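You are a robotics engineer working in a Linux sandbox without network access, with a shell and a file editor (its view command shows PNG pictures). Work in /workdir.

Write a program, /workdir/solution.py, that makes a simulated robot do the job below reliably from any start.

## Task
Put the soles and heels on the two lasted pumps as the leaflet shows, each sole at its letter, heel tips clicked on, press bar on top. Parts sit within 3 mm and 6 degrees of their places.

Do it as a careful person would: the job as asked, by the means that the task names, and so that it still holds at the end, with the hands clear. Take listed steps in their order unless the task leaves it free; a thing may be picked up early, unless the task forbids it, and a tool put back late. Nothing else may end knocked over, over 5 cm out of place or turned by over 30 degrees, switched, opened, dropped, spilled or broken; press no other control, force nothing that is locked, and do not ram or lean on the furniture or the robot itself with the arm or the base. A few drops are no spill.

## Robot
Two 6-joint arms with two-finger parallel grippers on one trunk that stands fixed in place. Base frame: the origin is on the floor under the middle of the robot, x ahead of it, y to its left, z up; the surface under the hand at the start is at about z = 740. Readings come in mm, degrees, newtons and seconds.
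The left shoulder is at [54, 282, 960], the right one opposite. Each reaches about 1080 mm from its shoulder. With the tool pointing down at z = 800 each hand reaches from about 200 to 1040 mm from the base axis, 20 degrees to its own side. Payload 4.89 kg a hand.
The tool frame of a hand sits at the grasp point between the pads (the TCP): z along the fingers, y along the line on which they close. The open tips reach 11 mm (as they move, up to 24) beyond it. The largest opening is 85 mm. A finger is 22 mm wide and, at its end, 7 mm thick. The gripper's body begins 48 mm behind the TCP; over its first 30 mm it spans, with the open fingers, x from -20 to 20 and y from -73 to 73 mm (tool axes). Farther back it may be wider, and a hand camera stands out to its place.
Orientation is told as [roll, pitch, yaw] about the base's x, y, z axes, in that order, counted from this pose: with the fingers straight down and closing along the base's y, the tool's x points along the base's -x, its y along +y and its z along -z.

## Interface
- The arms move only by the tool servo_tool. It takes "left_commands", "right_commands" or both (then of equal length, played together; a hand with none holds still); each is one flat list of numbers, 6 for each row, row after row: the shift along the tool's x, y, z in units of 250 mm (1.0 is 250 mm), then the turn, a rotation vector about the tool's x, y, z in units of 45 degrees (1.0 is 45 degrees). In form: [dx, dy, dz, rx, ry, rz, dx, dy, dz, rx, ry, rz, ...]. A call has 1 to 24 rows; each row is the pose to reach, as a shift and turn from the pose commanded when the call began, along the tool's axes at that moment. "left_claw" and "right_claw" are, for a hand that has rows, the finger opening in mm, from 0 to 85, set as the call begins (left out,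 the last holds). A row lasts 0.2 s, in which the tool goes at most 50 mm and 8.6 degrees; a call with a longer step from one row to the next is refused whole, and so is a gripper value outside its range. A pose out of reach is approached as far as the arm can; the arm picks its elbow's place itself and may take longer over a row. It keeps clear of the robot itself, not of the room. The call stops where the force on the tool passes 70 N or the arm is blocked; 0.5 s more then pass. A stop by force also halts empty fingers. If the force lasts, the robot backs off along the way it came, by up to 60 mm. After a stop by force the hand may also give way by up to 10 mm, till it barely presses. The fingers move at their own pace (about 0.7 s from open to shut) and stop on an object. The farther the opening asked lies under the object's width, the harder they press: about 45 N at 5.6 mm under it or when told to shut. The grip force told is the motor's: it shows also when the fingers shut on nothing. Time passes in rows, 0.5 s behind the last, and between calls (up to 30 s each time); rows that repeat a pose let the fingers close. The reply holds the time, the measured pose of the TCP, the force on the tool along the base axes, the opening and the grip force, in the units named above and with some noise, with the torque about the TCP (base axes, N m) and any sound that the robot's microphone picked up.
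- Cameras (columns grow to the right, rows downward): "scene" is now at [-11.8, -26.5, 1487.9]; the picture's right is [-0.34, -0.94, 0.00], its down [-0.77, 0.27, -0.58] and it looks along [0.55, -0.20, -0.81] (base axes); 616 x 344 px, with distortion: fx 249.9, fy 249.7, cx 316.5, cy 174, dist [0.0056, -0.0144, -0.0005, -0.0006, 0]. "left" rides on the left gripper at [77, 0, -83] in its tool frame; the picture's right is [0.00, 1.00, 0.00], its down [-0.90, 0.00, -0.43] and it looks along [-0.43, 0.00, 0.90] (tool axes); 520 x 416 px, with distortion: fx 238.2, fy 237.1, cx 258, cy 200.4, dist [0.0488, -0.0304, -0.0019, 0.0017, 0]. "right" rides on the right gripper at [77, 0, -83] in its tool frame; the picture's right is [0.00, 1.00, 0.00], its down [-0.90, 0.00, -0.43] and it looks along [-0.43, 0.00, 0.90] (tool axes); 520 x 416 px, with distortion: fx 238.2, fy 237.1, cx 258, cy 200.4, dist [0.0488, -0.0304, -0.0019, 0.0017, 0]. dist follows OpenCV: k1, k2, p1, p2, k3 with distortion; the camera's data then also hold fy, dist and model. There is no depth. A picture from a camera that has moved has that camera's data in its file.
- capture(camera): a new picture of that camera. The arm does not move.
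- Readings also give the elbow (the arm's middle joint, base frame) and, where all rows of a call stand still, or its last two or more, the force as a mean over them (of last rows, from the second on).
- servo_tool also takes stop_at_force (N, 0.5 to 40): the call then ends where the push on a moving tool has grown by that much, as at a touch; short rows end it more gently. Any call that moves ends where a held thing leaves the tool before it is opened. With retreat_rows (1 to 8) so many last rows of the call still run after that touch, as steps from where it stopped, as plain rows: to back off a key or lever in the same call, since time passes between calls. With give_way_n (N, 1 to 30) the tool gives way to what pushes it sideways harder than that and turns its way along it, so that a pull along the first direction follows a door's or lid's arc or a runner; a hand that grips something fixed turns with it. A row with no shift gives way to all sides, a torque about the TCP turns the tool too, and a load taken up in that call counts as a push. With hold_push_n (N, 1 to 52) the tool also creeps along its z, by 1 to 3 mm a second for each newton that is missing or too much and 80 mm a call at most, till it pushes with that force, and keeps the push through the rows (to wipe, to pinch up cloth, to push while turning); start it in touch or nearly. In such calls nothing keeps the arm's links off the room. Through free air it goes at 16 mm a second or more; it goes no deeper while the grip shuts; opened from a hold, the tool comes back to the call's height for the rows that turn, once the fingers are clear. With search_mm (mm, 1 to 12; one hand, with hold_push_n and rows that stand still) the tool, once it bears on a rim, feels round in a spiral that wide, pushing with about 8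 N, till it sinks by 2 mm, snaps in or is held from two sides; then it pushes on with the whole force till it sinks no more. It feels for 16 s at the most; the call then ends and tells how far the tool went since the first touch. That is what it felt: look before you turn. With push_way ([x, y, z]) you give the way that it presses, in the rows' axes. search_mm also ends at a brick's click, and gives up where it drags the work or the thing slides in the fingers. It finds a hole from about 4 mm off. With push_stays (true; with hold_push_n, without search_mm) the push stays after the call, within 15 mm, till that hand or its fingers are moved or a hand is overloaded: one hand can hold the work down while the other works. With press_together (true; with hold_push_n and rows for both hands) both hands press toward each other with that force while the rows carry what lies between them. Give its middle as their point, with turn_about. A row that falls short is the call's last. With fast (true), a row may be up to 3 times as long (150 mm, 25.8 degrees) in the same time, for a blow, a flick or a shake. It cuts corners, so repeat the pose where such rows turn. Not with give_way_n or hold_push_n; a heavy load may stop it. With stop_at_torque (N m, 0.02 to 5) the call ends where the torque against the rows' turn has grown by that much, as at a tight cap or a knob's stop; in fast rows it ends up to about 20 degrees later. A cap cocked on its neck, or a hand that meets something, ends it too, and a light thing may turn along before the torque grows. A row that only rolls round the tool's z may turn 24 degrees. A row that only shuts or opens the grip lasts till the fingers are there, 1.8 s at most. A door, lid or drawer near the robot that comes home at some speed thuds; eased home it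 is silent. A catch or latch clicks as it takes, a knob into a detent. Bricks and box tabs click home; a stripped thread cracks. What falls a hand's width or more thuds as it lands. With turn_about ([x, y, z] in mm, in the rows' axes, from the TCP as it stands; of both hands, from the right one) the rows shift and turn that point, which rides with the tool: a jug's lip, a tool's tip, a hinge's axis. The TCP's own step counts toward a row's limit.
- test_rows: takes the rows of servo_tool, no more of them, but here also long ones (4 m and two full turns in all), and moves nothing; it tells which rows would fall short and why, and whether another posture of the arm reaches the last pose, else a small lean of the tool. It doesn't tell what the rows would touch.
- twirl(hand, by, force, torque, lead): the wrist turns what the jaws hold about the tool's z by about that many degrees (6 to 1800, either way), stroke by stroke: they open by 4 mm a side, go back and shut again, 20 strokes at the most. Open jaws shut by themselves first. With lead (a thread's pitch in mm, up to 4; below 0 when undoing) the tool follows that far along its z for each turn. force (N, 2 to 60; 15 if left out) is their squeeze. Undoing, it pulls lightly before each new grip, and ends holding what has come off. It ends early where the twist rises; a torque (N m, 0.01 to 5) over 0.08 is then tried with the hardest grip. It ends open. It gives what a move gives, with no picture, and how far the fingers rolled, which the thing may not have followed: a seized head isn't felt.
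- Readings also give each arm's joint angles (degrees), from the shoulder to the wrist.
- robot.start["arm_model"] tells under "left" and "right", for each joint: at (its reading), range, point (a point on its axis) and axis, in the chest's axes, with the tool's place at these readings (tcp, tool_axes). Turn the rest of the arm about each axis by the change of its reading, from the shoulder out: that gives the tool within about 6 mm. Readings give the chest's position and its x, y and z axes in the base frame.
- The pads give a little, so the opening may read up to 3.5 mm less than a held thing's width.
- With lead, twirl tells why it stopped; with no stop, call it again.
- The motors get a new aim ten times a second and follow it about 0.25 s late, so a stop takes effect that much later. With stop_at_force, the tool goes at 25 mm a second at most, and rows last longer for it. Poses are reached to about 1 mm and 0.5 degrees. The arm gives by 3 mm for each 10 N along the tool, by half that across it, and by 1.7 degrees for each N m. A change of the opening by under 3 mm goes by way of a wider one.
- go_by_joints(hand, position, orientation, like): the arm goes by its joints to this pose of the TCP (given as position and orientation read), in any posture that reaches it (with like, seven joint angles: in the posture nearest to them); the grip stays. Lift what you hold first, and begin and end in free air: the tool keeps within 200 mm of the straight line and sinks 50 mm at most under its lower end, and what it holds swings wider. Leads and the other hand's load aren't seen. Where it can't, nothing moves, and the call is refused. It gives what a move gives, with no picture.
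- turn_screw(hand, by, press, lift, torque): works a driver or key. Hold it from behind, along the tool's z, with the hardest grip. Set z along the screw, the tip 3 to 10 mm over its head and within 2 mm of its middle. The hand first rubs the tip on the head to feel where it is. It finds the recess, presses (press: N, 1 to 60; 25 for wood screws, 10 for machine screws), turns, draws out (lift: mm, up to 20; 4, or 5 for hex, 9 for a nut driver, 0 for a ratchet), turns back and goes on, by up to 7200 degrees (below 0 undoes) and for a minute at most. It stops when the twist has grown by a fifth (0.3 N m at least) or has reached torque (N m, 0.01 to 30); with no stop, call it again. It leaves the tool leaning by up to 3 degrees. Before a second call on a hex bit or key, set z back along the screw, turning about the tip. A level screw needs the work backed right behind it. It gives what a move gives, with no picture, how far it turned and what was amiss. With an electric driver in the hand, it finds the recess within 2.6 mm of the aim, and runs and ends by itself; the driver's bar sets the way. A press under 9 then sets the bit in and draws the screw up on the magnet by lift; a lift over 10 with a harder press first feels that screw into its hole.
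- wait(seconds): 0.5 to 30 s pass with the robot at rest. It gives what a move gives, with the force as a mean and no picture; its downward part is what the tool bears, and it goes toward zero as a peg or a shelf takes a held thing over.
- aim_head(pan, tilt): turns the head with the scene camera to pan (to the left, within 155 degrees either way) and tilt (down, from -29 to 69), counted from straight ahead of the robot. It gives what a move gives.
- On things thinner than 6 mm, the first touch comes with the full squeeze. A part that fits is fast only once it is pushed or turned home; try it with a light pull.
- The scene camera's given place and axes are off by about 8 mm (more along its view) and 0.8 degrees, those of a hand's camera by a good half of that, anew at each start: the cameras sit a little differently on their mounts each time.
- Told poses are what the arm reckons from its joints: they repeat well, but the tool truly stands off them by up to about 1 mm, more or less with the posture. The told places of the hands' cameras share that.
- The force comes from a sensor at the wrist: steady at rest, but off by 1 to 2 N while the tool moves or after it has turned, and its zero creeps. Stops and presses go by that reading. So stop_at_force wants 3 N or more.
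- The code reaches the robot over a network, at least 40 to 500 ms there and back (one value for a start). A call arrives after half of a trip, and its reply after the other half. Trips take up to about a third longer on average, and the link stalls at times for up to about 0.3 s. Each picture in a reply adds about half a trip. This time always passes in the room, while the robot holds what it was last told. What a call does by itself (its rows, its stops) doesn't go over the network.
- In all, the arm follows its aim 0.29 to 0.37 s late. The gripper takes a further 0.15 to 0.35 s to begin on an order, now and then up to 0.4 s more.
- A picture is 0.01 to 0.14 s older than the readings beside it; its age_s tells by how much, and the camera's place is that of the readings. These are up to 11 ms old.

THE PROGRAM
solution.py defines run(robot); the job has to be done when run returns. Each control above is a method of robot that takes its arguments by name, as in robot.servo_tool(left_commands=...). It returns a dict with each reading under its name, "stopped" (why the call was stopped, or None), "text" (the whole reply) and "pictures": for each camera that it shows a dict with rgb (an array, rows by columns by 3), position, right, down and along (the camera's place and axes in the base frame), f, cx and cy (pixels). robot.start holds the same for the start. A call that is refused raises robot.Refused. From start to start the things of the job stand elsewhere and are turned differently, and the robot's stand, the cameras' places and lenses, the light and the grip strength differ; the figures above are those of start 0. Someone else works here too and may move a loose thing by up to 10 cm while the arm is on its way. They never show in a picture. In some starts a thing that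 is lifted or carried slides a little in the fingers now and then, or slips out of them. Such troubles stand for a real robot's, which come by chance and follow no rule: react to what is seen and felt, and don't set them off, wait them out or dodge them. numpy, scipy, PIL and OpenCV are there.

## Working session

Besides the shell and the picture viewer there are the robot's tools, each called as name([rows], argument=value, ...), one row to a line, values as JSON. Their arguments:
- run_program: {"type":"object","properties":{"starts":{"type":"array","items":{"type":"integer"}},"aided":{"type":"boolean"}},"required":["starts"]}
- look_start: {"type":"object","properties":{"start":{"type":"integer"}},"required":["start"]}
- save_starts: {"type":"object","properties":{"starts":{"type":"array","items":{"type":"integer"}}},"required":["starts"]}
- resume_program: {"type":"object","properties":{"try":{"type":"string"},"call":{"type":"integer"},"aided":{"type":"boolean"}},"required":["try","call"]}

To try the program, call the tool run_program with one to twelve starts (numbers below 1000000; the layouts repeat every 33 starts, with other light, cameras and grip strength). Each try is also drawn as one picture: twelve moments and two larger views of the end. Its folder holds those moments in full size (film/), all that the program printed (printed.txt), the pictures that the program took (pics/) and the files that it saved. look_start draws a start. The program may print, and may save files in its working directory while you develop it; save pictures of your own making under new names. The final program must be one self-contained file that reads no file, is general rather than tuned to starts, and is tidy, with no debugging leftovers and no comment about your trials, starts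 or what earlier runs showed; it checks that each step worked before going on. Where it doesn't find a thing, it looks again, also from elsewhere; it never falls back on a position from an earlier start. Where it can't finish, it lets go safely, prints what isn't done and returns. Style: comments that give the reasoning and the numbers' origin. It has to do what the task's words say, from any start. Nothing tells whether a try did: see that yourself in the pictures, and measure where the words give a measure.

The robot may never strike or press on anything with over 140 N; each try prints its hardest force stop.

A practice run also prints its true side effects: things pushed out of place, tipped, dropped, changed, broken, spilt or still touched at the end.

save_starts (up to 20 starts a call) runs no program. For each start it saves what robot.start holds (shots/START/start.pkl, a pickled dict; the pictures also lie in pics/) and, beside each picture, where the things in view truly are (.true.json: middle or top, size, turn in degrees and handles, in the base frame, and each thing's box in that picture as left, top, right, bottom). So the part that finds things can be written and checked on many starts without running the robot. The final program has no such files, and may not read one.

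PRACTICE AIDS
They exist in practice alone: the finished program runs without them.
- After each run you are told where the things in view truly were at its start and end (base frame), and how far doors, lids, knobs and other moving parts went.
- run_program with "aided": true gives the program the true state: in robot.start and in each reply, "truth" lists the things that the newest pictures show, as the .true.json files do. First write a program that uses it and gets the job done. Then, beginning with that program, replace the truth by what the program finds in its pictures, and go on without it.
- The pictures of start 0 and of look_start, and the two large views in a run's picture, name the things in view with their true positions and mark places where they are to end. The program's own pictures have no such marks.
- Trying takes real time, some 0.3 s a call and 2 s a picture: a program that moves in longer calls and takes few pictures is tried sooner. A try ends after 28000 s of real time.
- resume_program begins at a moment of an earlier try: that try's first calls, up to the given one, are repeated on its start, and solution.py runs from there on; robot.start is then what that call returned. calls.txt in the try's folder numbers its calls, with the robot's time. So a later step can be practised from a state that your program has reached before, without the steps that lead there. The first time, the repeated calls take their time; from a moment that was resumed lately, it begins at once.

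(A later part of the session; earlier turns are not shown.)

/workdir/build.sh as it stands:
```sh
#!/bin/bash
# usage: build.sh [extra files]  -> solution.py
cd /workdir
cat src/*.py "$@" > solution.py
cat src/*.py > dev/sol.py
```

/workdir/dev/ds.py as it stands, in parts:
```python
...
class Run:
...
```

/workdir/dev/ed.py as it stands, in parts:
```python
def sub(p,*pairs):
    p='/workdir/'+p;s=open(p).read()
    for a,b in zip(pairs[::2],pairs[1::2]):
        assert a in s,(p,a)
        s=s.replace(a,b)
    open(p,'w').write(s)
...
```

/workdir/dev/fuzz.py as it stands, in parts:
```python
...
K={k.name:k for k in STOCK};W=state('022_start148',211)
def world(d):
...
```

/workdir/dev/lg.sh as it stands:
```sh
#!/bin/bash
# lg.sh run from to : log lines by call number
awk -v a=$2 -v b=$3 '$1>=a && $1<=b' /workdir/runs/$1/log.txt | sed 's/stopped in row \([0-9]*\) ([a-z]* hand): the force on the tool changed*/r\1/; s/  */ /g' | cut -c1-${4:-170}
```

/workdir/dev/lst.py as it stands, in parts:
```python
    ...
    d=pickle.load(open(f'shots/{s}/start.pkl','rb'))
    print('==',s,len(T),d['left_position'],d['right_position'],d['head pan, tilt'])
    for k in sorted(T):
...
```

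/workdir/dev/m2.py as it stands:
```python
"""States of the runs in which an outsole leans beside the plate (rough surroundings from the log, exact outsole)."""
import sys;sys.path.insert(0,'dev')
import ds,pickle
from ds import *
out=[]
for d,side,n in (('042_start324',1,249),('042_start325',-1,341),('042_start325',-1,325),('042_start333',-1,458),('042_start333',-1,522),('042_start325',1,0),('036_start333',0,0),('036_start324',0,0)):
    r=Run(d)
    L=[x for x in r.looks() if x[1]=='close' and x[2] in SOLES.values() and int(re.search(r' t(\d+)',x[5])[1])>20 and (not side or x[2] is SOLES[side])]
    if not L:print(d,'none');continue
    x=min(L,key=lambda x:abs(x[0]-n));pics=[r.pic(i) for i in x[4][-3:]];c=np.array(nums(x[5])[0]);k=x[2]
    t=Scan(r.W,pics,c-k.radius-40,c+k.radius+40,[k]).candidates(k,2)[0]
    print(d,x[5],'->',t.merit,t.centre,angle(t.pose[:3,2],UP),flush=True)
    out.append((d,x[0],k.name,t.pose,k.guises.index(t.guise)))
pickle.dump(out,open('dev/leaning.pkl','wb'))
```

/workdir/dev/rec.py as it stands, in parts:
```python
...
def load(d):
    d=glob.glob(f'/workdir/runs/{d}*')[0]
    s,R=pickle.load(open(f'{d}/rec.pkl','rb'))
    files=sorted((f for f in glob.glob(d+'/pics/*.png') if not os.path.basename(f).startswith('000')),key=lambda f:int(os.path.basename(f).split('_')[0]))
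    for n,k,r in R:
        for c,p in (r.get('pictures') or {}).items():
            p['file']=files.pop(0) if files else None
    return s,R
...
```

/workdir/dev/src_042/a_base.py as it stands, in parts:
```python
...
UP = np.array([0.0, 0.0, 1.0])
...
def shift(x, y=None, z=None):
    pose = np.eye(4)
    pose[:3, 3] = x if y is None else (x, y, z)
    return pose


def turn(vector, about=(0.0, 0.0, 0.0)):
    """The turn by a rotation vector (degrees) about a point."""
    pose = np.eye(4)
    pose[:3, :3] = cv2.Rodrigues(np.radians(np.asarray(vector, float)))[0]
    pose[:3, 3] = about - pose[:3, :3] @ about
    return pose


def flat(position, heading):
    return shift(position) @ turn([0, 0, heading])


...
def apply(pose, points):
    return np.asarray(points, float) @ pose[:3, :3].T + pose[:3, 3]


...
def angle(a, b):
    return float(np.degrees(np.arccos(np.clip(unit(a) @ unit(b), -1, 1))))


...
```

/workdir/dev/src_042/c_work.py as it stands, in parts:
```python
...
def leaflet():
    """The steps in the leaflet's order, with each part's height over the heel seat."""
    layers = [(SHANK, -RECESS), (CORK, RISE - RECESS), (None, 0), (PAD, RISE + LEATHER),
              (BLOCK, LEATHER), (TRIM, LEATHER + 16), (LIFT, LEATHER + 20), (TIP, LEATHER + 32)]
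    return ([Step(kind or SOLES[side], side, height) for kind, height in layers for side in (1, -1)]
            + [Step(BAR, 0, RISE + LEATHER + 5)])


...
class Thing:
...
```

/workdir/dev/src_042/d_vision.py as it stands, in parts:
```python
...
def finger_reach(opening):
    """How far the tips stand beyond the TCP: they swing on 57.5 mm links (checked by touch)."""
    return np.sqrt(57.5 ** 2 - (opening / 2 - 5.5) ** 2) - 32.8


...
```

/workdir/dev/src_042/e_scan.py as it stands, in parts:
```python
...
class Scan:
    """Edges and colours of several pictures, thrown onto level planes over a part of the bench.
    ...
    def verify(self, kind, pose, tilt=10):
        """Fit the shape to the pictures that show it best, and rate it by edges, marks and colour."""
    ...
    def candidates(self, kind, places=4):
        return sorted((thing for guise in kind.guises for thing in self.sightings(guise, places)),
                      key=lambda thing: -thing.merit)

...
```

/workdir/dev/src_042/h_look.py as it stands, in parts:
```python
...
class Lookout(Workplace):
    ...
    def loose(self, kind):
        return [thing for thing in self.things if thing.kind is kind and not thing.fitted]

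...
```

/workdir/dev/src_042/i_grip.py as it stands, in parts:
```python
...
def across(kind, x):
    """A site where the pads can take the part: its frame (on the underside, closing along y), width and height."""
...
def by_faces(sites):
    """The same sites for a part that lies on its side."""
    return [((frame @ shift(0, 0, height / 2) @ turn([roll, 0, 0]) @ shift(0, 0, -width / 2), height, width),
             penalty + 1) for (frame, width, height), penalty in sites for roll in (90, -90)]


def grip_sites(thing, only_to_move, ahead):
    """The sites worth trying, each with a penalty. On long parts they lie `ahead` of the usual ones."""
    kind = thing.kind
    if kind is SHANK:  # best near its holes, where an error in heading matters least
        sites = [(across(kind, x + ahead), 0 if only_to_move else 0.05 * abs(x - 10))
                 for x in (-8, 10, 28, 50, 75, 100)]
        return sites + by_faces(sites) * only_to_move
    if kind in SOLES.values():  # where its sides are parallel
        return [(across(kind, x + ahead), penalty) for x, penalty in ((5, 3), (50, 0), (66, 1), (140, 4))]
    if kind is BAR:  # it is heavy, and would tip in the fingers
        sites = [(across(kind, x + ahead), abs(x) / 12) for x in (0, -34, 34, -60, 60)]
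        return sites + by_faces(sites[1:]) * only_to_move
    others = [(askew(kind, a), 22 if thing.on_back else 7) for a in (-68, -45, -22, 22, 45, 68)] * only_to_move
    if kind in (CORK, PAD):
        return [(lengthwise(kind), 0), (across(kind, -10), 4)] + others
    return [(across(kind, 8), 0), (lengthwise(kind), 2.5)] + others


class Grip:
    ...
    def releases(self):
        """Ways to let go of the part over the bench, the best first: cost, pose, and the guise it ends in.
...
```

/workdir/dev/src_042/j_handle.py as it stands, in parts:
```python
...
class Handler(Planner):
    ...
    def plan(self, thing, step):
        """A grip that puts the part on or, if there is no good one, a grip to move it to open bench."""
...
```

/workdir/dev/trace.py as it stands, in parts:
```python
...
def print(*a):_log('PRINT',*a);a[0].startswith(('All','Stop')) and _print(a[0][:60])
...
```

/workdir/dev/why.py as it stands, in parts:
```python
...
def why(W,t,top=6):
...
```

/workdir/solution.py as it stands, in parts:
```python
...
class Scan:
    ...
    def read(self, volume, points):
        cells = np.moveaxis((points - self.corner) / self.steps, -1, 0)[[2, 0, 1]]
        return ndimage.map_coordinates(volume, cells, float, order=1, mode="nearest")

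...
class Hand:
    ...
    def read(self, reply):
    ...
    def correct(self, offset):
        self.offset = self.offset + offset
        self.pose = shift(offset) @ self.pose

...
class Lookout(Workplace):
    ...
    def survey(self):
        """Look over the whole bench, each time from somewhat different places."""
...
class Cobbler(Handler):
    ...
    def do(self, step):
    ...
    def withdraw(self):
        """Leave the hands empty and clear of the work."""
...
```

```bash
cd /workdir && python - <<'E'
import sys;sys.path.insert(0,'dev')
from ed import *
sub('dev/m2.py',"    t=Scan(r.W,pics,c-k.radius-40,c+k.radius+40,[k]).candidates(k,2)[0]\n",
"""    S=Scan(r.W,pics,c-k.radius-40,c+k.radius+40,[k]);t=S.candidates(k,2)[0]
    h,tl=map(float,re.search(r'h(\\S+) t(\\d+)',x[5]).groups())
    for sg,p in itertools.product((1,-1),(-8,0,8)) if t.merit<.7 else ():
        P=flat([0,0,0],h)@turn([0,p,0])@turn([sg*tl,0,0]);P[:3,3]=c-apply(P,k.centre);g=k.guises[-(tl>90)]
        t=max(t,S.verify(g,S.verify(g,P).pose),key=lambda t:t.merit)
""")
sub('src/i_grip.py','''    """The same sites for a part that lies on its side."""
    return [((frame @ shift(0, 0, height / 2) @ turn([roll, 0, 0]) @ shift(0, 0, -width / 2), height, width),
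             penalty + 1) for (frame, width, height), penalty in sites for roll in (90, -90)]
''','''    """The same sites for a part that lies or leans on its side: the pads pinch its upper 24 mm."""
    return [((frame @ shift(0, 0, height / 2) @ turn([roll, 0, 0]) @ shift(0, 0, width / 2 - min(width, 24)),
              height, min(width, 24)), penalty + 1) for (frame, width, height), penalty in sites for roll in (90, -90)]
''','''        return [(across(kind, x + ahead), penalty) for x, penalty in ((5, 3), (50, 0), (66, 1), (140, 4))]
''','''        sites = [(across(kind, x + ahead), penalty) for x, penalty in ((5, 3), (50, 0), (66, 1), (140, 4))]
        return sites + by_faces(sites) * only_to_move
''')
E
./build.sh; OMP_NUM_THREADS=1 timeout 560 python dev/m2.py | cut -c1-200
cat > dev/m3.py <<'E'
import sys;sys.path.insert(0,'dev')
from fuzz import *
def setup(d,name,P,g):
    world('runs/'+d)
    for s in leaflet():
        if W.loose(s.kind):W.things.remove(max(W.loose(s.kind),key=lambda t:s.side*t.centre[1]))
        if s.kind.name==name:break
        x=Thing(s.kind,W.jig_pose@s.places[0]);x.fitted=True;W.things.append(x)
    t=Thing(K[name].guises[g],P);W.things.append(t);return t,s
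if __name__=='__main__':
  for d,n,name,P,g in pickle.load(open('dev/leaning.pkl','rb')):
    t,s=setup(d,name,P,g);t0=time.process_time();G=W.plan(t,s)
    print(d,n,t.centre,'tilt %.0f'%angle(P[:3,2],UP),G and ('c%.1f %s w%.0f/%.0f bite %.1f'%(G.cost,G.hand.name,G.width,G.opening,G.bite),apply(G.tool,UP*finger_reach(G.width)),(P@G.tool)[:3,2]*10,G.way_out[1],[(c,round(angle(p[:3,2],UP))) for c,p,_ in G.releases()]),'%.0fs'%(time.process_time()-t0),flush=True)
    if not G:why(W,t,3)
E
OMP_NUM_THREADS=1 timeout 560 python dev/m3.py
```

```text
042_start324 249  close r left outsole 0.87(667 -61 769)h12 t57 true(-0.4 0.5 -0.3)y-10 t57 -> 0.8696304216081451 [667.38 -61.47 769.29] 56.79405359264853
042_start325 341  close r right outsole 0.92(767 -323 765)h3 t146 true(-0.4 -0.0 -1.2)y171 t145 -> 0.9115933446282274 [ 767.43 -322.98  765.24] 145.5897247060958
042_start325 325  close r right outsole 0.92(717 -320 769)h6 t132 true(-0.2 -0.4 -0.9)y165 t132 -> 0.5232732161459299 [ 716.14 -319.2   771.14] 131.6367354753966
042_start333 458  close r right outsole 0.81(670 -360 769)h-13 t35 true(0.2 0.2 0.8)y8 t36 -> 0.808526995627475 [ 669.82 -360.18  769.17] 35.39074669521717
042_start333 522  close r right outsole 0.87(651 -374 765)h4 t35 true(0.1 -0.1 0.1)y5 t35 -> 0.8711775925670963 [ 650.91 -373.88  764.88] 35.27058232254916
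042_start325 213  close r left outsole 0.89(439 96 758)h-151 t22 true(-0.4 0.3 -0.5)y-4 t22 -> 0.8872391801467617 [439.45  95.75 758.47] 21.655636563314484
036_start333 376  close r right outsole 0.80(667 -355 769)h-16 t36 true(-0.3 0.1 0.6)y8 t36 -> 0.8042847487594925 [ 667.31 -355.08  769.44] 35.65996625349964
036_start324 299  close r left outsole 0.82(660 -70 765)h1 t37 true(-0.0 1.0 0.9)y-5 t37 -> 0.821696749839509 [660.02 -69.95 765.13] 37.15675390196685
042_start324 249 [667.4 -61.5 769.3] tilt 57 ('c4.7 right w3/19 bite 22.5', array([49.5, -0.1,  5.8]), array([ 0.3, -5.6, -8.3]), array([0., 0., 8.]), [(3.0, 38), (4.0, 60), (4.833333333333333, 70), (5.5, 78)]) 6s
042_start325 341 [ 767.4 -323.   765.2] tilt 146 ('c22.1 right w3/19 bite 4.4', array([13.3, 26.1,  1.6]), array([ 5.1,  5.7, -6.4]), array([-81.6,   0. ,  45. ]), [(3.0, 38), (3.0, 48), (4.0, 60), (4.833333333333333, 70), (5.5, 78)]) 3s
042_start325 325 [ 716.1 -319.2  771.1] tilt 132 ('c7.5 right w3/19 bite 22.5', array([58.6,  5.1,  8.8]), array([ 5.7,  5.4, -6.1]), array([-20.4,   0. ,   8. ]), [(2.0, 36), (3.0, 38), (3.0, 48), (4.0, 60), (4.833333333333333, 70), (5.5, 78)]) 4s
042_start333 458 [ 669.8 -360.2  769.2] tilt 35 ('c7.4 right w3/19 bite 22.5', array([57.9, -4.2,  6.6]), array([ 4.3,  7. , -5.7]), array([-18.8,   7.8,   8. ]), [(2.0, 27), (2.0, 36), (3.0, 38), (3.0, 48), (4.0, 60), (4.833333333333333, 70), (5.5, 78)]) 4s
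042_start333 522 [ 650.9 -373.9  764.9] tilt 35 ('c11.7 right w3/13 bite 22.5', array([57.6, -6. ,  7.2]), array([-5.8,  4.5, -6.8]), array([-20.4,   0. ,   8. ]), [(2.0, 27), (2.0, 12), (3.0, 38), (3.0, 24), (4.0, 36), (4.833333333333333, 46), (5.5, 53)]) 5s
042_start325 213 [439.4  95.7 758.5] tilt 22 ('c1.0 right w45/61 bite 4.4', array([50.4, -0. ,  3. ]), array([ 0.6, -2.8, -9.6]), array([0., 0., 8.]), [(0, 13), (1.0, 17), (1.0, 17), (1.0, 24), (1.0, 0), (2.0, 27), (2.0, 27), (2.0, 36), (2.0, 12), (3.0, 38), (3.0, 38), (3.0, 48), (3.0, 24), (4.0, 60), (4.0, 36), (4.833333333333333, 70), (4.833333333333333, 46), (5.5, 78), (5.5, 53), (15, 13)]) 1s
036_start333 376 [ 667.3 -355.1  769.4] tilt 36 ('c7.1 right w3/19 bite 22.5', array([51.1, -1.1,  1.1]), array([ 1.3,  6.8, -7.2]), array([-18.8,   7.8,   8. ]), [(2.0, 27), (2.0, 36), (3.0, 38), (3.0, 48), (4.0, 60), (4.833333333333333, 70), (5.5, 78)]) 4s
036_start324 299 [660.  -70.  765.1] tilt 37 ('c7.4 left w3/19 bite 22.5', array([56.1,  4.4,  8.2]), array([-4.2, -6.2, -6.6]), array([14.4, 14.4, 18. ]), [(2.0, 27), (3.0, 38), (3.0, 24), (4.0, 36), (4.833333333333333, 46), (5.5, 53)]) 5s
```

```bash
cd /workdir; ls -d runs/03[3-59]* runs/04[01]*; f=$(ls -d runs/041*|head -1); awk '/dev experiment/{p=1} p' $f/solution.py | head -50; sed -n '220,226p' runs/042_start324/calls.txt | cut -c1-150; sed -n '303,309p' runs/042_start325/calls.txt | cut -c1-150; sed -n '437,443p' runs/042_start333/calls.txt | cut -c1-150; cat src/g_world.py
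```

```text
runs/033_start337
runs/034_start337
runs/035_start337
runs/039_start351
runs/040_start351
runs/041_start351
220 492.1 s servo_tool
221 493.5 s servo_tool
222 495.2 s servo_tool
223 496.5 s servo_tool
224 498.1 s servo_tool
225 500.7 s servo_tool
226 502.7 s servo_tool
303 635.5 s servo_tool
304 636.7 s servo_tool
305 638.2 s servo_tool
306 639.3 s servo_tool
307 640.7 s servo_tool
308 643.1 s servo_tool
309 645.1 s servo_tool
437 995.7 s servo_tool
438 997.1 s servo_tool
439 998.7 s servo_tool
440 999.8 s servo_tool
441 1001.6 s servo_tool
442 1004.1 s servo_tool
443 1006.2 s servo_tool
# ------------------------------------------------------------------------------------------------
# The workplace: what stands where, and how the hands get about in it
# ------------------------------------------------------------------------------------------------

class Setback(Exception):
    """A step did not work out; the caller looks again and tries anew."""


class Workplace:
    def __init__(self, robot):
        self.robot = robot
        self.events = []        # sounds and reasons for stops since the fingers last closed on a part
        self.hands = [Hand(robot, name, self.events) for name in ("right", "left")]
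        self.right = self.hands[0]  # the jig stands to its side: only this hand reaches all of it
        self.jig, self.jig_pose = Jig(), None
        self.things = []
        self.phantoms = []      # sightings that a closer look did not bear out
        self.doubted = []       # poses of parts that the last look before gripping did not bear out
        self.failed_grips = []
        self.laid_down = []     # parts, as they were laid down on the bench or were meant to be
        self.grains = {}        # of the thin parts' upper faces, by kind
        self.random = np.random.default_rng(0)

    def other(self, hand):
        return self.hands[hand is self.right]

    def noticed(self, *words):
        return any(word in event for word in words for event in self.events)

    def distance(self, points, without=None, reach=30):
        """Distance of points from everything known; exact up to `reach`."""
        shape, points = points.shape[:-1], points.reshape(-1, 3)
        local = apply(inverse(self.jig_pose), points)
        out = np.minimum(self.jig.room_distance(local), points[:, 2] - BENCH)
        low = np.flatnonzero(local[:, 2] < POST_TOP + 10 + reach)
        if len(low):
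            points, local = points[low], local[low]
            near = (np.abs(local[:, 0] - 95) < 125 + reach) & (np.abs(local[:, 1]) < 120 + reach)
            out[low[near]] = np.minimum(out[low[near]], self.jig.distance(local[near]))
            first, last = points.min(0) - reach, points.max(0) + reach
            for thing in self.things:
                if thing is not without and np.all(thing.low < last) and np.all(thing.high > first):
                    near = thing.encloses(points, reach)
                    if near.any():
                        out[low[near]] = np.minimum(out[low[near]], thing.distance(points[near], reach))
        return out.reshape(shape)

    def link_room(self, hand, poses):
        """How much room the links have, beyond 10 mm for the roughness of their model."""
        balls, _, leeway = hand.posture(poses)
        other = self.other(hand)
        parked = self.rest_pose(other)
        others = np.vstack([other.posture(parked)[0], apply(parked, [0, 0, -60]), other.base])
        apart = np.linalg.norm(balls[..., None, :] - others, axis=-1) - np.r_[other.BALL_RADII + 50, 160, 200]
        trunk = np.hypot(balls[..., 0], balls[..., 1]) - np.where(balls[..., 2] < 940, 70, 35)  # wider at the waist
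        room = (np.min([self.distance(balls, reach=90), apart.min(-1), trunk], 0) - hand.BALL_RADII - 10).min(-1)
        return np.where(leeway > 0, room, np.minimum(room, leeway))

    def arm_room(self, hand, poses):
        """The same for choosing where to go, which also leaves out what the arm has failed to reach."""
        room = self.link_room(hand, poses)
        for wrist in hand.shunned:
            room[np.linalg.norm(poses[:, :3, 3] - WRIST_TO_TCP * poses[:, :3, 2] - wrist, axis=1) < 60] = -1
        return room

    def room(self, poses, points, without=None):
        """For each pose of the tool, how much room these points of it have."""
        return self.distance(apply_each(poses, points), without).min(1)

    def clearance(self, hand, poses, openings=()):
        poses = np.reshape(poses, (-1, 4, 4))
        points = [part for opening in (hand.opening, *openings)
                  for part in (finger_points(opening)[::2], body_points(opening))]
        if hand.grip:
            points.append(apply(inverse(hand.grip.tool), hand.grip.kind.skin))
        return np.minimum(self.link_room(hand, poses), self.room(poses, np.vstack(points)))

    def stations(self, hand, pose):
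        """Poses by which to leave or near this one: over it, nearer to the robot, or back along the tool."""
        place, pointing = pose[:3, 3], pose[:3, 2]
        roll = np.clip(hand.posture(pose)[1], 1 - ROLL_LIMIT, ROLL_LIMIT - 1)
        middle = np.array([450.0, self.jig_pose[1, 3] / 2 + hand.side * 170, 1080.0])
        stations = [(np.r_[place[:2], max(place[2], height)] * (1 - pull) + middle * pull, pull) for height, pull in
                    ((0, 0), (880, 0), (970, 0), (880, 0.25), (1020, 0.1), (900, 0.6), (0, 1))]
        stations += [(place - 150 * pointing, 0), (place + [-130, 0, 40], 0)]
        return [hand.with_roll(position, pointing * (1 - pull) - UP * pull, roll) for position, pull in stations]

    def route(self, hand, goal):
        """Rows to the goal that keep 15 mm from everything; less only near an end that has less itself."""
        ends = np.array([hand.pose, goal])
        at_ends, (outward, inward) = self.clearance(hand, ends), (self.stations(hand, end) for end in ends)
        best = -8, None
        for i, j in sorted(itertools.product(range(len(outward)), repeat=2), key=sum):
            stations = [hand.pose, outward[i], inward[j], goal]
            legs = [leg for leg in zip(stations, stations[1:]) if max(gap(*leg)) > 0.01]
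            poses = np.array([goal] + [pose for leg in legs for pose in hand.sweep(*leg, step=16)])
            away = np.linalg.norm(poses[:, None, :3, 3] - ends[:, :3, 3], axis=-1)
            wanted, room = np.minimum((at_ends - 2 + 0.1 * away).min(1), 15), self.clearance(hand, poses)
            if (room - wanted).min() > best[0] and np.all(room > np.minimum(wanted - 3, 1)):
                best = (room - wanted).min(), legs
            if best[0] >= 0:
                break
        if best[1] is None:
            raise Setback("no clear way for the %s hand" % hand.name)
        return [pose for leg in best[1] for pose in hand.sweep(*leg)]

    def move(self, hand, goal, claw=None):
        """Go to the goal. The fingers travel at the narrower of their old and new openings."""
        if claw is not None and claw < hand.claw:
            hand.set_claw(claw)
        stopped = hand.play(self.route(hand, goal) + [goal])
        if not stopped and 3 < max(gap(hand.pose, goal)) < 12:  # a long way magnifies the error of the tool's angles
            stopped = hand.play(hand.line(goal) + [goal])
        if stopped or max(gap(hand.pose, goal)) > 5:
            if not stopped or "left the tool" not in stopped:
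                hand.shunned.append(apply(goal, -WRIST_TO_TCP * UP))
            raise Setback("the %s hand did not get there: %s" % (hand.name, stopped or "it fell short"))
        if claw is not None and claw > hand.claw:
            hand.set_claw(claw)

    def rest_pose(self, hand):
        """Out of the other hand's way and, on the right, with the wrist well off the wall."""
        y = 600 if hand.side > 0 else max(-520, self.jig_pose[1, 3] - 220)
        return shift(380, y, 1120) @ DOWN

    def use(self, hand):
        other = self.other(hand)
        if gap(other.pose, self.rest_pose(other))[0] > 40:
            self.move(other, self.rest_pose(other))

    def viewpoint(self, hand, points, distance, used=(), slant=20, roll=None, margin=15):
        """The best pose of the tool for seeing the points, and what speaks against it.

        The view should be no more than `slant` off the vertical, and 35 degrees from those in `used`:
        across a long thing, since its edges look the same from anywhere along them.
        """
        target = points.mean(0)
        _, sizes, axes = np.linalg.svd(points - target, full_matrices=False)
        crosswise = np.eye(3) - np.outer(axes[0], axes[0]) * (1 - sizes[1] / sizes[0])
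        stretch = np.repeat([1.0, 1.25, 1.6, 2.1], len(VIEWS))
        poses = np.tile(VIEWS, (4, 1, 1))
        back = -poses[:, :3, :3] @ GAZE
        eyes = target + back * stretch[:, None] * distance
        poses[:, :3, 3] = eyes - poses[:, :3, :3] @ MOUNT[:3, 3]
        fingertips = np.array([[0, side * 50, finger_reach(85 * abs(side))] for side in (-1, 0, 1)])
        fit_for_use = np.minimum(self.arm_room(hand, poses), self.room(poses, fingertips)) > margin
        poses, back, eyes, stretch = (a[fit_for_use] for a in (poses, back, eyes, stretch))
        points = thinned(points, 10)
        seen = np.einsum("npi,nij->npj", points - eyes[:, None], poses[:, :3, :3] @ MOUNT[:3, :3])
        across, down = np.abs(seen[..., 0]) / seen[..., 2], seen[..., 1] / seen[..., 2]
        shown = (across < 0.95) & (down > -0.75) & (down < np.where(across < 0.25, 0.6, 0.2))  # past the fingers
        rays = points[:, None] + unit(eyes[:, None] - points)[:, :, None] * np.arange(30, 180, 18)[:, None]
        rays = apply(inverse(self.jig_pose), rays)
        shown &= np.minimum(self.jig.distance(rays), self.jig.room_distance(rays)).min(-1) > 0
        cost = (np.maximum(np.degrees(np.arccos(np.clip(back[:, 2], -1, 1))) - slant, 0) + 50 * (stretch - 1)
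                + 100 * (1 - shown.mean(1)))
        rolls = hand.posture(poses)[1]
        cost += 0.05 * np.abs(rolls - hand.posture(hand.pose)[1]) if roll is None else 0.5 * np.abs(rolls - roll)
        for picture in used:
            apart = np.degrees(np.linalg.norm((back - unit(picture.pose[:3, 3] - target)) @ crosswise, axis=1))
            cost += 1.5 * np.maximum(35 - apart, 0)
        for i in np.argsort(cost)[:150]:
            if self.clearance(hand, poses[i], (0, 42, 85))[0] > margin:
                return poses[i], cost[i]
        return None, np.inf

    def view(self, hand, points, distance, **wishes):
        pose = self.viewpoint(hand, points, distance, **wishes)[0]
        if pose is None:
            raise Setback("the %s hand can't get a view" % hand.name)
        return self.view_from(hand, pose)

    def view_from(self, hand, pose):
        self.use(hand)
        self.move(hand, pose, 85)
        return hand.look()
```

```bash
cd /workdir && sed -n 1,75p src/f_arm.py; f=runs/035_start337; tail -25 $f/solution.py | cut -c1-200
```

```text
# ------------------------------------------------------------------------------------------------
# The arms
# ------------------------------------------------------------------------------------------------

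DOWN = np.diag([-1.0, 1.0, -1.0, 1.0])  # the tool at orientation [0, 0, 0]
# Link lengths, from the arm model that the robot tells.
UPPER_ARM, FOREARM, WRIST_SIDE, WRIST_LINK, WRIST_TO_TCP = 425.0, 392.0, 134.0, 100.0, 242.0
ROLL_LIMIT = 168.0  # the last joint ends at 175


class Hand:
    """One arm: what it was told, what it reads, and where its links stand for a pose of the tool."""

    def __init__(self, robot, name, events):
        self.robot, self.name, self.events = robot, name, events
        self.side = 1 if name == "left" else -1
        self.base = np.add(robot.start["chest position"], robot.start["arm_model"][name]["point"][0])
        self.mount_error = np.eye(4)
        self.offset = np.zeros(3)  # makes this arm's reckoning agree with the other's
        self.greens = []  # the bench's colour in each of this camera's pictures
        self.grip = None  # while it holds something
        self.shunned = []  # places of the wrist that the arm failed to reach
        self.read(robot.start)
        self.claw = 85.0

    def read(self, reply):
        self.reply = reply
        self.pose = shift(np.add(reply[self.name + "_position"], self.offset))
        self.pose[:3, :3] = (Rotation.from_euler("xyz", reply[self.name + "_orientation"], degrees=True).as_matrix()
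                             @ DOWN[:3, :3])
        self.opening = float(reply[self.name + "_grip_width"])
        self.force = np.array(reply[self.name + "_wrist_force"], float)
        self.events += [str(reply[key]) for key in ("heard", "stopped") if reply.get(key)]

    def correct(self, offset):
        self.offset = self.offset + offset
        self.pose = shift(offset) @ self.pose

    def look(self):
        return Picture(self.robot.capture(camera=self.name)["pictures"][self.name], self)

    def play(self, poses, **options):
        """Run through the poses, a row each. Gives the reason if that was stopped."""
        for first in range(0, max(len(poses) - 1, 1), 23):  # each further call begins with the last one's end
            if first and max(gap(self.pose, poses[first])) > 12:
                return "it fell short"
            rows = [inverse(self.pose) @ pose for pose in poses[first:first + 24]]
            numbers = np.concatenate([np.r_[row[:3, 3] / 250, rotation_vector(row) / 45] for row in rows])
            try:
                self.read(self.robot.servo_tool(**{self.name + "_commands": numbers.tolist()}, **options))
            except self.robot.Refused as refusal:
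                return str(refusal)
            if self.reply["stopped"]:
                return self.reply["stopped"]
        return None

    def set_claw(self, opening):
        self.claw = float(np.clip(opening, 0, 85))
        self.play([self.pose], **{self.name + "_claw": self.claw})

    def feel(self, goal, force, stride=1.5, way=-UP):
        """Go slowly along a line to the goal, till something pushes back. Says whether that happened."""
        left = max((goal - self.pose)[:3, 3] @ unit(way), 0)
        rests = np.linspace(left, 0, int(left / stride) + 2)[1:]
        return bool(self.play([shift(-rest * unit(way)) @ goal for rest in rests], stop_at_force=force))

    def push(self, force, **options):
        self.play([self.pose] * 4, hold_push_n=force, push_way=(-UP @ self.pose[:3, :3]).tolist(), **options)

    def rise(self, height, step=15.0):
        self.play(self.line(shift(height * UP) @ self.pose, step))

    def line(self, goal, step=40.0, twist=8.0):
        """Rows along the straight way to the goal."""
        distance, degrees = gap(self.pose, goal)
import numpy as np
from scipy.spatial.transform import Rotation
def run(robot):
    def tr(r):
        return [(np.round(t['centre'],1).tolist(),round(t['yaw']),t.get('tilt')) for t in r.get('truth') or [] if t['name']=='cork filler'][:1]
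    def st(tag,r):
        c=robot.capture(camera='right')
        print(tag,r['right_position'],r['right_wrist_force'],(r.get('stopped') or '')[:30],tr(c))
    R=Rotation.from_euler('xyz',robot.start['right_orientation'],degrees=True).as_matrix()@np.diag([-1,1,-1.])
    def go(v,n=3,**o):return robot.servo_tool(right_commands=[x for k in range(1,n+1) for x in [*(np.array(v)@R*k/n/250),0,0,0]],**o)
    go([0,0,12]);robot.servo_tool(right_commands=[0]*6,right_claw=0)
    for force,way in ((3,[0,10,0]),(8,[10,0,0]),(0,[0,10,0])):
        st('touch',go([0,0,-12],8,stop_at_force=4))
        st(force,go(way,8,**(dict(hold_push_n=force,push_way=(np.array([0,0,-1.])@R).tolist()) if force else {})))
        go([0,0,8])
```

```bash
cd /workdir && cat > dev/mkres.py <<'E'
"""mkres.py run:call:first_step:count ... -> dev/res.py, a wrapper that takes a run up again at that call"""
import sys;sys.path.insert(0,'dev')
from ds import *
S=[]
for a in sys.argv[1:]:
    d,n,i,c=a.split(':');r=Run(d);rep=r.R[int(n)-1][2]
    S.append(dict(at=list(rep['right_position'])+list(rep['left_position']),first=int(i),count=int(c),jig=r.W.jig_pose.tolist(),arm=r.start['arm_model'],
      hands=[(h.mount_error.tolist(),h.offset.tolist(),np.array(h.greens).tolist()) for h in r.W.hands]))
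open('dev/res.py','w').write('''
# ---- dev experiment: resume ----
_S=%r
def _run(robot):
    s=min(_S,key=lambda s:np.linalg.norm(np.subtract(s['at'],[*robot.start['right_position'],*robot.start['left_position']])))
    robot.start.setdefault('arm_model',s['arm'])
    W=Cobbler(robot);W.jig_pose=np.array(s['jig']);steps=leaflet()
    for h,(m,o,g) in zip(W.hands,s['hands']):h.mount_error=np.array(m);h.correct(np.array(o));h.greens=list(np.float32(g));h.claw=h.opening
    for st in steps[:s['first']]:
        t=Thing(st.kind,W.jig_pose@st.places[0]);t.fitted=True;W.things.append(t)
    W.survey()
    try:
        for st in steps[s['first']:][:s['count']]:W.do(st)
        print('All done')
    except Setback as e:print('Stopped: %%s'%%e)
    W.withdraw()
'''%S)
E
OMP_NUM_THREADS=1 timeout 500 python dev/mkres.py 042_start324:224:4:1 042_start325:307:5:1 042_start333:441:5:1 && ./build.sh dev/trace.py dev/res.py && python -c "import ast;ast.parse(open('solution.py').read())" && grep -c array dev/res.py
```

```text
2
```

resume_program(try="042_start324", call=224, aided=true)

```text
start 324: the program ran to its end; ended at 864 s after 130 calls; force stops 0; side effects: none; picture: runs/043_start324/film.png
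truly, at the start (base frame, mm): steel shank middle [587.0, 94.0, 758.0], turned -83.0 degrees; cork filler middle [698.0, 56.0, 755.0], turned -90.0 degrees; left outsole middle [648.0, -21.0, 774.0], turned -90.0 degrees; grip pad middle [776.0, 56.0, 756.0], turned -90.0 degrees; heel block middle [323.0, 20.0, 748.0], turned 29.0 degrees; heel trim middle [605.0, 133.0, 756.0], turned -90.0 degrees; heel lift middle [609.0, 242.0, 746.0], turned 27.0 degrees; steel shank middle [464.0, -424.0, 752.0], turned -13.0 degrees; cork filler middle [693.0, -509.0, 755.0], turned -90.0 degrees; right outsole middle [642.0, -432.0, 774.0], turned -90.0 degrees; grip pad middle [771.0, -509.0, 756.0], turned -90.0 degrees; heel block middle [751.0, -666.0, 748.0], turned -177.0 degrees; heel trim middle [601.0, -587.0, 756.0], turned -90.0 degrees; heel lift middle [578.0, -506.0, 752.0], turned -86.0 degrees; press bar middle [383.0, -228.0, 758.0], turned -129.0 degrees; heel tip middle [774.0, 134.0, 758.0], turned -90.0 degrees
truly, at the end (base frame, mm): steel shank middle [637.0, -164.0, 850.0], turned -91.0 degrees; left outsole middle [682.0, -157.0, 856.0], turned -90.0 degrees; grip pad middle [776.0, 57.0, 756.0], turned -90.0 degrees; heel block middle [323.0, 20.0, 748.0], turned 29.0 degrees; heel trim middle [605.0, 134.0, 756.0], turned -90.0 degrees; heel lift middle [609.0, 242.0, 746.0], turned 27.0 degrees; steel shank middle [637.0, -275.0, 850.0], turned -89.0 degrees; cork filler middle [750.0, -282.0, 869.0], turned -90.0 degrees; right outsole middle [642.0, -432.0, 774.0], turned -90.0 degrees; grip pad middle [771.0, -509.0, 756.0], turned -90.0 degrees; heel block middle [751.0, -666.0, 748.0], turned -177.0 degrees; heel trim middle [601.0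, -587.0, 756.0], turned -90.0 degrees; heel lift middle [578.0, -506.0, 752.0], turned -86.0 degrees; press bar middle [383.0, -228.0, 758.0], turned -129.0 degrees; heel tip middle [773.0, 135.0, 758.0], turned -90.0 degrees; heel tip middle [769.0, -587.0, 758.0], turned -90.0 degrees
All done
```

```bash
cd /workdir; bash dev/lg.sh 043_start324 0 200 170 | head -60
```

```text
30 survey jig plate 1.00(662 -220 744)h0 t0 | parts board 0.70(648 52 743)h0 t0 | parts board 0.48(643 -505 743)h0 t0 | heel lift 0.98(608 242 746)h118 t0 | heel trim 0.9
30 STEP left outsole on pump L 41
36 close r None 
42 around right outsole 0.93(642 -432 775)h-0 t0 | heel lift 0.90(578 -506 752)h4 t0
42 PRINT left outsole on pump L: the left outsole is not where it was seen
70 survey jig plate 1.00(662 -220 744)h0 t0 | parts board 0.76(648 52 743)h0 t0 | parts board 0.43(644 -505 743)h0 t0 | heel lift 0.99(608 243 745)h118 t0 | heel block 0.
82 around left outsole 0.73(668 -61 768)h12 t56
86 close r left outsole 0.71(668 -61 768)h12 t57 true(-0.5 0.4 0.6)y-10 t57
86 pick r c4.7 tip(49.5 -0.1 5.8) z(0.01 -1.00 -0.00) x(-0.9 -0.0 -0.3) w3/19 drop None out(0 0 8)
87 play r 1 claw 19 off(0.0 -0.1 -0.1) F(1.2 -1.5 -1.3) w 19.1 
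90 play r 10 stop_at_f=6 off(-0.2 -0.7 0.1) F(0.1 0.6 0.0) w 19.1 
91 play r 5 stop_at_f=6 off(0.3 0.3 0.1) F(-0.3 0.0 -0.2) w 19.1 
92 play r 1 claw 0 off(0.2 -0.2 0.6) F(0.5 -0.6 1.9) w 4.0 
93 LAY_DOWN
93 spot (410.2 83.4 762.4)(15.5 39.6 92.1) tilt 38
95 play r 6 stop_at_f=5 off(-0.1 0.2 0.5) F(0.0 -0.6 1.1) w 3.2 part(-1.3 3.9 5.0)(-0.3 -0.4 -0.2)
96 play r 5 stop_at_f=5 off(0.3 0.3 4.9) F(0.1 -0.3 2.8) w 3.2 part(-0.6 2.1 3.9)(-0.0 -0.3 0.5)
97 play r 1 claw 11 off(-0.2 0.1 -1.0) F(0.0 0.2 -0.8) w 10.8 part(-0.4 2.0 3.3)(0.0 0.1 0.3)
104 close r left outsole 0.92(395 170 748)h93 t11 true(-0.3 0.1 -0.4)y0 t11
104 pick r c1.6 tip(41.4 -0.2 4.0) z(-0.03 -0.00 -1.00) x(-1.0 -0.0 0.0) w45/61 drop 0.0 out(0 0 8)
105 play r 1 claw 61 off(0.0 0.0 0.0) F(2.0 0.6 0.3) w 61.2 
108 play r 10 stop_at_f=6 off(0.1 0.1 -0.2) F(0.2 -0.1 0.5) w 61.2 
109 play r 5 stop_at_f=6 off(-0.3 -0.3 -0.1) F(0.2 -0.4 -0.3) w 61.2 
110 play r 1 claw 35 off(0.0 0.0 0.4) F(0.1 0.1 -0.4) w 43.6 
114 sight 0.98/7 (0.2 -0.2 0.0)(-0.5 0.4 0.2) true(0.9 0.4 0.3)y-0 t0
116 sight 0.98/7 (0.0 -0.0 -0.1)(0.0 -0.1 -0.0) true(0.6 0.3 -0.6)y0 t1
118 play r 11 stop_at_f=6 off(0.3 -0.3 0.1) F(0.0 -0.3 -0.7) w 43.6 part(0.2 -0.5 33.4)(-0.0 0.3 0.2)
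119 sight 0.99/7 (-0.0 -0.0 0.2)(-0.0 -0.2 0.0) true(-0.1 0.5 -1.1)y-0 t0
120 play r 13 stop_at_f=8 off(0.1 -0.3 -0.1) F(0.1 0.5 -0.2) w 43.6 part(0.2 -0.8 2.9)(-0.0 0.1 0.2)
121 play r 5 stop_at_f=5 STOP r5 off(0.0 0.5 4.0) F(-0.7 0.1 0.6) w 43.6 part(0.3 -0.3 0.9)(-0.0 0.0 0.2)
122 play r 1 claw 53 off(0.0 0.0 0.0) F(0.0 -0.1 -0.1) w 52.6 part(0.3 -0.3 0.9)(-0.0 0.0 0.2)
128 inspect (0.2 -0.3 -0.4)(-0.3 -0.0 0.1) 0.92 true(0.0 0.3 0.3)y-0 t0
128 PRINT All done
```

resume_program(try="042_start325", call=307, aided=true)

```text
start 325: the program ran to its end; ended at 1853 s after 439 calls; force stops 0; side effects: none; picture: runs/044_start325/film.png
truly, at the start (base frame, mm): steel shank middle [402.0, -92.0, 752.0], turned -170.0 degrees; cork filler middle [693.0, 119.0, 755.0], turned -90.0 degrees; left outsole middle [440.0, 95.0, 758.0], turned 115.0 degrees; grip pad middle [771.0, 119.0, 756.0], turned -90.0 degrees; heel block middle [607.0, 283.0, 748.0], turned -125.0 degrees; heel trim middle [601.0, 197.0, 756.0], turned -90.0 degrees; heel lift middle [426.0, 279.0, 746.0], turned 113.0 degrees; steel shank middle [397.0, -305.0, 752.0], turned -46.0 degrees; cork filler middle [715.0, -452.0, 755.0], turned -82.0 degrees; right outsole middle [653.0, -383.0, 774.0], turned -82.0 degrees; grip pad middle [792.0, -441.0, 756.0], turned -82.0 degrees; heel block middle [413.0, -566.0, 748.0], turned -53.0 degrees; heel trim middle [634.0, -543.0, 756.0], turned -82.0 degrees; heel lift middle [349.0, -469.0, 746.0], turned -63.0 degrees; press bar middle [477.0, -160.0, 758.0], turned -90.0 degrees; heel tip middle [769.0, 197.0, 758.0], turned -90.0 degrees
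truly, at the end (base frame, mm): left outsole middle [682.0, -107.0, 855.0], turned -90.0 degrees; grip pad middle [771.0, 119.0, 756.0], turned -90.0 degrees; heel block middle [607.0, 283.0, 748.0], turned -125.0 degrees; heel trim middle [601.0, 197.0, 756.0], turned -90.0 degrees; heel lift middle [426.0, 279.0, 746.0], turned 113.0 degrees; right outsole middle [682.0, -233.0, 855.0], turned -90.0 degrees; grip pad middle [792.0, -442.0, 756.0], turned -82.0 degrees; heel block middle [413.0, -566.0, 748.0], turned -53.0 degrees; heel trim middle [634.0, -543.0, 756.0], turned -82.0 degrees; heel lift middle [349.0, -469.0, 746.0], turned -63.0 degrees; press bar middle [477.0, -160.0, 758.0], turned -90.0 degrees; heel tip middle [769.0, 197.0, 758.0], turned -90.0 degrees; heel tip middle [801.0, -519.0, 758.0], turned -82.0 degrees; black polish tin middle [513.0, 435.0, 751.0], turned -90.0 degrees
All done
```

resume_program(try="042_start333", call=441, aided=true)

```text
start 333: the program ran to its end; ended at 1307 s after 91 calls; force stops 0; side effects: none; picture: runs/045_start333/film.png
truly, at the start (base frame, mm): steel shank middle [434.0, -73.0, 752.0], turned 80.0 degrees; cork filler middle [697.0, 59.0, 755.0], turned -88.0 degrees; left outsole middle [648.0, -19.0, 774.0], turned -88.0 degrees; grip pad middle [775.0, 61.0, 756.0], turned -88.0 degrees; heel block middle [353.0, 154.0, 748.0], turned -148.0 degrees; heel trim middle [602.0, 135.0, 756.0], turned -88.0 degrees; heel lift middle [766.0, 227.0, 746.0], turned -134.0 degrees; steel shank middle [670.0, -556.0, 761.0], turned 92.0 degrees; cork filler middle [702.0, -498.0, 755.0], turned -89.0 degrees; right outsole middle [650.0, -422.0, 774.0], turned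 -89.0 degrees; grip pad middle [780.0, -497.0, 756.0], turned -89.0 degrees; heel block middle [481.0, -587.0, 752.0], turned -15.0 degrees; heel trim middle [611.0, -577.0, 756.0], turned -89.0 degrees; heel lift middle [692.0, -662.0, 746.0], turned -22.0 degrees; press bar middle [403.0, -326.0, 758.0], turned -75.0 degrees; heel tip middle [770.0, 139.0, 758.0], turned -88.0 degrees
truly, at the end (base frame, mm): left outsole middle [682.0, -157.0, 855.0], turned -90.0 degrees; grip pad middle [775.0, 61.0, 756.0], turned -88.0 degrees; heel block middle [353.0, 154.0, 748.0], turned -148.0 degrees; heel trim middle [602.0, 135.0, 756.0], turned -88.0 degrees; heel lift middle [766.0, 227.0, 746.0], turned -134.0 degrees; steel shank middle [637.0, -276.0, 850.0], turned -90.0 degrees; right outsole middle [488.0, -127.0, 760.0], turned 93.0 degrees; grip pad middle [780.0, -497.0, 756.0], turned -89.0 degrees; heel block middle [481.0, -587.0, 752.0], turned -15.0 degrees; heel trim middle [611.0, -577.0, 756.0], turned -89.0 degrees; heel lift middle [692.0, -662.0, 746.0], turned -22.0 degrees; press bar middle [403.0, -326.0, 758.0], turned -75.0 degrees; heel tip middle [770.0, 139.0, 758.0], turned -88.0 degrees; parts board middle [647.0, 54.0, 765.0], turned -88.0 degrees; parts board middle [652.0, -495.0, 765.0], turned -89.0 degrees; black polish tin middle [513.0, 385.0, 751.0], turned -90.0 degrees
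Stopped: no success with the right outsole on pump R
```

```bash
cd /workdir; bash dev/lg.sh 045_start333 0 200 170 | head -70; echo; bash dev/lg.sh 044_start325 0 500 150 | grep -v ' play ' | head -70
```

```text
30 survey jig plate 1.00(662 -220 744)h-0 t0 | parts board 0.74(647 54 743)h1 t0 | parts board 0.72(652 -495 742)h1 t0 | grip pad 0.98(775 61 755)h1 t1 | heel tip 0.97(77
30 STEP right outsole on pump R 35
34 close r right outsole 0.79(670 -360 770)h-13 t36 true(-0.4 -0.2 -0.1)y8 t36
34 pick r c7.2 tip(57.9 -4.2 6.6) z(0.37 0.93 0.02) x(-0.9 0.4 -0.3) w3/19 drop None out(-19 8 8)
35 play r 1 claw 19 off(0.0 0.0 -0.4) F(-0.1 -0.3 3.8) w 18.2 
38 play r 10 stop_at_f=6 off(-0.7 0.2 -0.1) F(-0.2 -0.6 0.9) w 18.2 
39 play r 6 stop_at_f=6 off(0.3 0.4 0.2) F(0.3 -0.3 -0.9) w 18.2 
40 play r 1 claw 0 off(0.0 0.3 2.1) F(-0.5 0.9 3.5) w 3.5 
41 LAY_DOWN
41 spot (432.9 -35.8 767.1)(4.4 34.2 -134.2) tilt 27
43 play r 47 STOP stopped in row 22 (right hand): the held thing left the tool off(-1.7 0.7 123.4) F(2.8 0.3 -6.1) w 0.0 part(-32.3 -62.4 136.2)(-0.4 0.0 -0.2) heard=thud
43 PRINT right outsole on pump R: the right hand did not get there: stopped in row 22 (right hand): the held thing left the tool; the commanded pose is now the measured o
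44 play r 1 claw 0 off(1.6 0.1 0.1) F(4.1 0.7 -5.8) w 0.0 
52 around right outsole 0.93(448 -170 757)h-148 t171
56 close r right outsole 0.95(448 -170 757)h-148 t171 true(0.5 0.0 -0.1)y-180 t171
56 pick r c15.3 tip(48.6 -0.2 8.5) z(-0.32 0.00 0.95) x(-0.9 0.0 -0.3) w45/61 drop None out(0 0 8)
57 play r 1 claw 61 off(0.1 0.0 0.1) F(4.3 -0.7 -4.0) w 61.1 
61 play r 10 stop_at_f=6 off(-0.0 0.1 -0.1) F(-0.4 -1.1 -0.1) w 61.1 
62 play r 5 stop_at_f=6 off(-0.1 -0.0 0.3) F(-0.1 1.3 0.7) w 61.1 
63 play r 1 claw 35 off(0.0 0.0 0.0) F(-0.3 1.3 1.0) w 45.4 
64 LAY_DOWN
64 spot (434.1 -160.6 750.7)(-84.5 -146.3 -9.3) tilt 168
65 play r 36 STOP stopped in row 21 (right hand): the held thing left the tool off(32.2 -11.4 100.8) F(0.7 0.6 -6.2) w 35.2 part(71.2 -19.2 -108.3)(-37.4 6.1 111.7) heard
65 PRINT right outsole on pump R: the right hand did not get there: stopped in row 21 (right hand): the held thing left the tool; the commanded pose is now the measured o
66 play r 1 claw 35 off(0.0 0.0 0.0) F(0.5 0.1 -6.1) w 35.2 
80 around right outsole 0.96(488 -128 760)h2 t163
84 close r right outsole 0.96(488 -128 759)h2 t163 true(0.3 0.7 0.6)y-179 t163
84 pick r c21.2 tip(13.4 0.1 -1.6) z(0.64 0.00 0.77) x(0.8 -0.0 -0.6) w54/70 drop None out(0 20 8)
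85 play r 1 claw 70 off(0.1 -0.2 0.1) F(1.5 0.4 -10.9) w 69.4 
88 play r 10 stop_at_f=6 off(-0.3 -0.0 37.5) F(0.0 -0.1 -0.1) w 70.1 
89 play r 30 stop_at_f=6 STOP it fell short off(-0.3 -0.0 45.0) F(-0.2 0.3 0.1) w 70.1 
90 PRINT right outsole on pump R: the fingers met something over the right outsole
90 PRINT right outsole on pump R: no clear way for the right hand
90 PRINT right outsole on pump R: no clear way for the right hand
90 PRINT right outsole on pump R: no clear way for the right hand
90 PRINT right outsole on pump R: no clear way for the right hand
90 PRINT right outsole on pump R: no clear way for the right hand
90 PRINT right outsole on pump R: no clear way for the right hand
90 PRINT right outsole on pump R: no clear way for the right hand
90 PRINT right outsole on pump R: no clear way for the right hand
90 PRINT right outsole on pump R: no clear way for the right hand
90 PRINT right outsole on pump R: no clear way for the right hand
90 PRINT right outsole on pump R: no clear way for the right hand
90 PRINT Stopped: no success with the right outsole on pump R

30 survey jig plate 1.00(662 -170 743)h-0 t0 | parts board 0.74(643 115 742)h-0 t0 | parts board 0.82(664 -456 742)h8 t0 | heel lift 0.98(427 279 745)
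30 STEP right outsole on pump R 29
57 survey jig plate 1.00(662 -170 743)h-0 t0 | parts board 0.73(643 115 742)h-0 t0 | parts board 0.67(664 -456 742)h8 t0 | heel lift 0.98(427 278 746)
69 around 
69 PRINT right outsole on pump R: no right outsole is to be seen
97 survey jig plate 1.00(662 -170 743)h-0 t0 | parts board 0.73(643 115 742)h-0 t0 | parts board 0.82(664 -456 742)h8 t0 | heel lift 0.96(427 279 744)
109 around 
109 PRINT right outsole on pump R: no right outsole is to be seen
136 survey jig plate 1.00(662 -170 743)h-0 t0 | parts board 0.65(643 115 742)h-0 t0 | parts board 0.61(664 -456 743)h8 t0 | heel lift 0.97(348 -469 74
148 around 
148 PRINT right outsole on pump R: no right outsole is to be seen
174 survey jig plate 1.00(662 -170 743)h-0 t0 | parts board 0.62(643 115 742)h-0 t0 | parts board 0.77(664 -457 742)h8 t0 | heel lift 0.98(426 279 744
186 around 
186 PRINT right outsole on pump R: no right outsole is to be seen
214 survey jig plate 1.00(662 -170 743)h-0 t0 | parts board 0.67(643 115 742)h-0 t0 | parts board 0.76(665 -456 742)h8 t0 | heel lift 0.97(427 279 744
226 around 
226 PRINT right outsole on pump R: no right outsole is to be seen
253 survey jig plate 1.00(662 -170 743)h-0 t0 | parts board 0.65(643 115 742)h-0 t0 | parts board 0.78(664 -456 742)h8 t0 | heel lift 0.97(427 279 745
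265 around 
265 PRINT right outsole on pump R: no right outsole is to be seen
293 survey jig plate 1.00(662 -170 743)h-0 t0 | parts board 0.69(643 116 742)h-0 t0 | parts board 0.79(664 -457 742)h8 t0 | heel lift 0.98(427 279 745
305 around 
305 PRINT right outsole on pump R: no right outsole is to be seen
332 survey jig plate 1.00(662 -170 743)h-0 t0 | parts board 0.64(643 115 742)h-0 t0 | parts board 0.69(664 -456 742)h8 t0 | heel lift 0.97(426 279 744
344 around 
344 PRINT right outsole on pump R: no right outsole is to be seen
372 survey jig plate 1.00(662 -170 743)h-0 t0 | parts board 0.65(643 116 742)h-0 t0 | parts board 0.78(664 -456 742)h8 t0 | heel lift 0.97(427 279 745
384 around right outsole 0.66(717 -320 768)h5 t136
391 close r right outsole 0.62(718 -321 769)h5 t135 true(-1.5 0.8 -0.9)y166 t132
391 pick r c7.6 tip(58.6 5.1 8.8) z(0.46 -0.87 0.16) x(-0.8 -0.5 -0.3) w3/19 drop None out(-20 0 18)
398 LAY_DOWN
398 spot (321.5 -140.2 841.2)(19.1 33.1 -57.9) tilt 36
410 close r right outsole 0.91(350 -201 748)h-65 t11 true(-0.6 0.1 -0.1)y0 t11
410 pick r c2.9 tip(45.4 -0.2 4.5) z(0.15 -0.00 -0.99) x(-1.0 0.0 -0.1) w45/61 drop 0.0 out(0 0 8)
421 sight 0.98/7 (0.7 -0.1 -3.7)(0.2 -2.1 -0.1) SLID true(-0.6 -0.3 0.7)y0 t2
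423 sight 0.96/7 (0.0 0.0 0.1)(-0.0 -0.0 -0.0) true(-0.6 0.2 0.1)y1 t0
425 sight 0.97/7 (0.0 -0.0 -0.1)(-0.0 0.0 0.0) true(-1.0 -0.3 0.7)y0 t0
428 sight 0.96/7 (-0.0 -0.0 0.0)(0.1 -0.1 0.0) true(-0.1 -0.1 0.8)y0 t0
437 inspect (-0.3 -0.2 1.1)(-0.2 -0.1 -0.2) 0.92 true(-0.0 -0.4 0.7)y0 t0
437 PRINT All done
```

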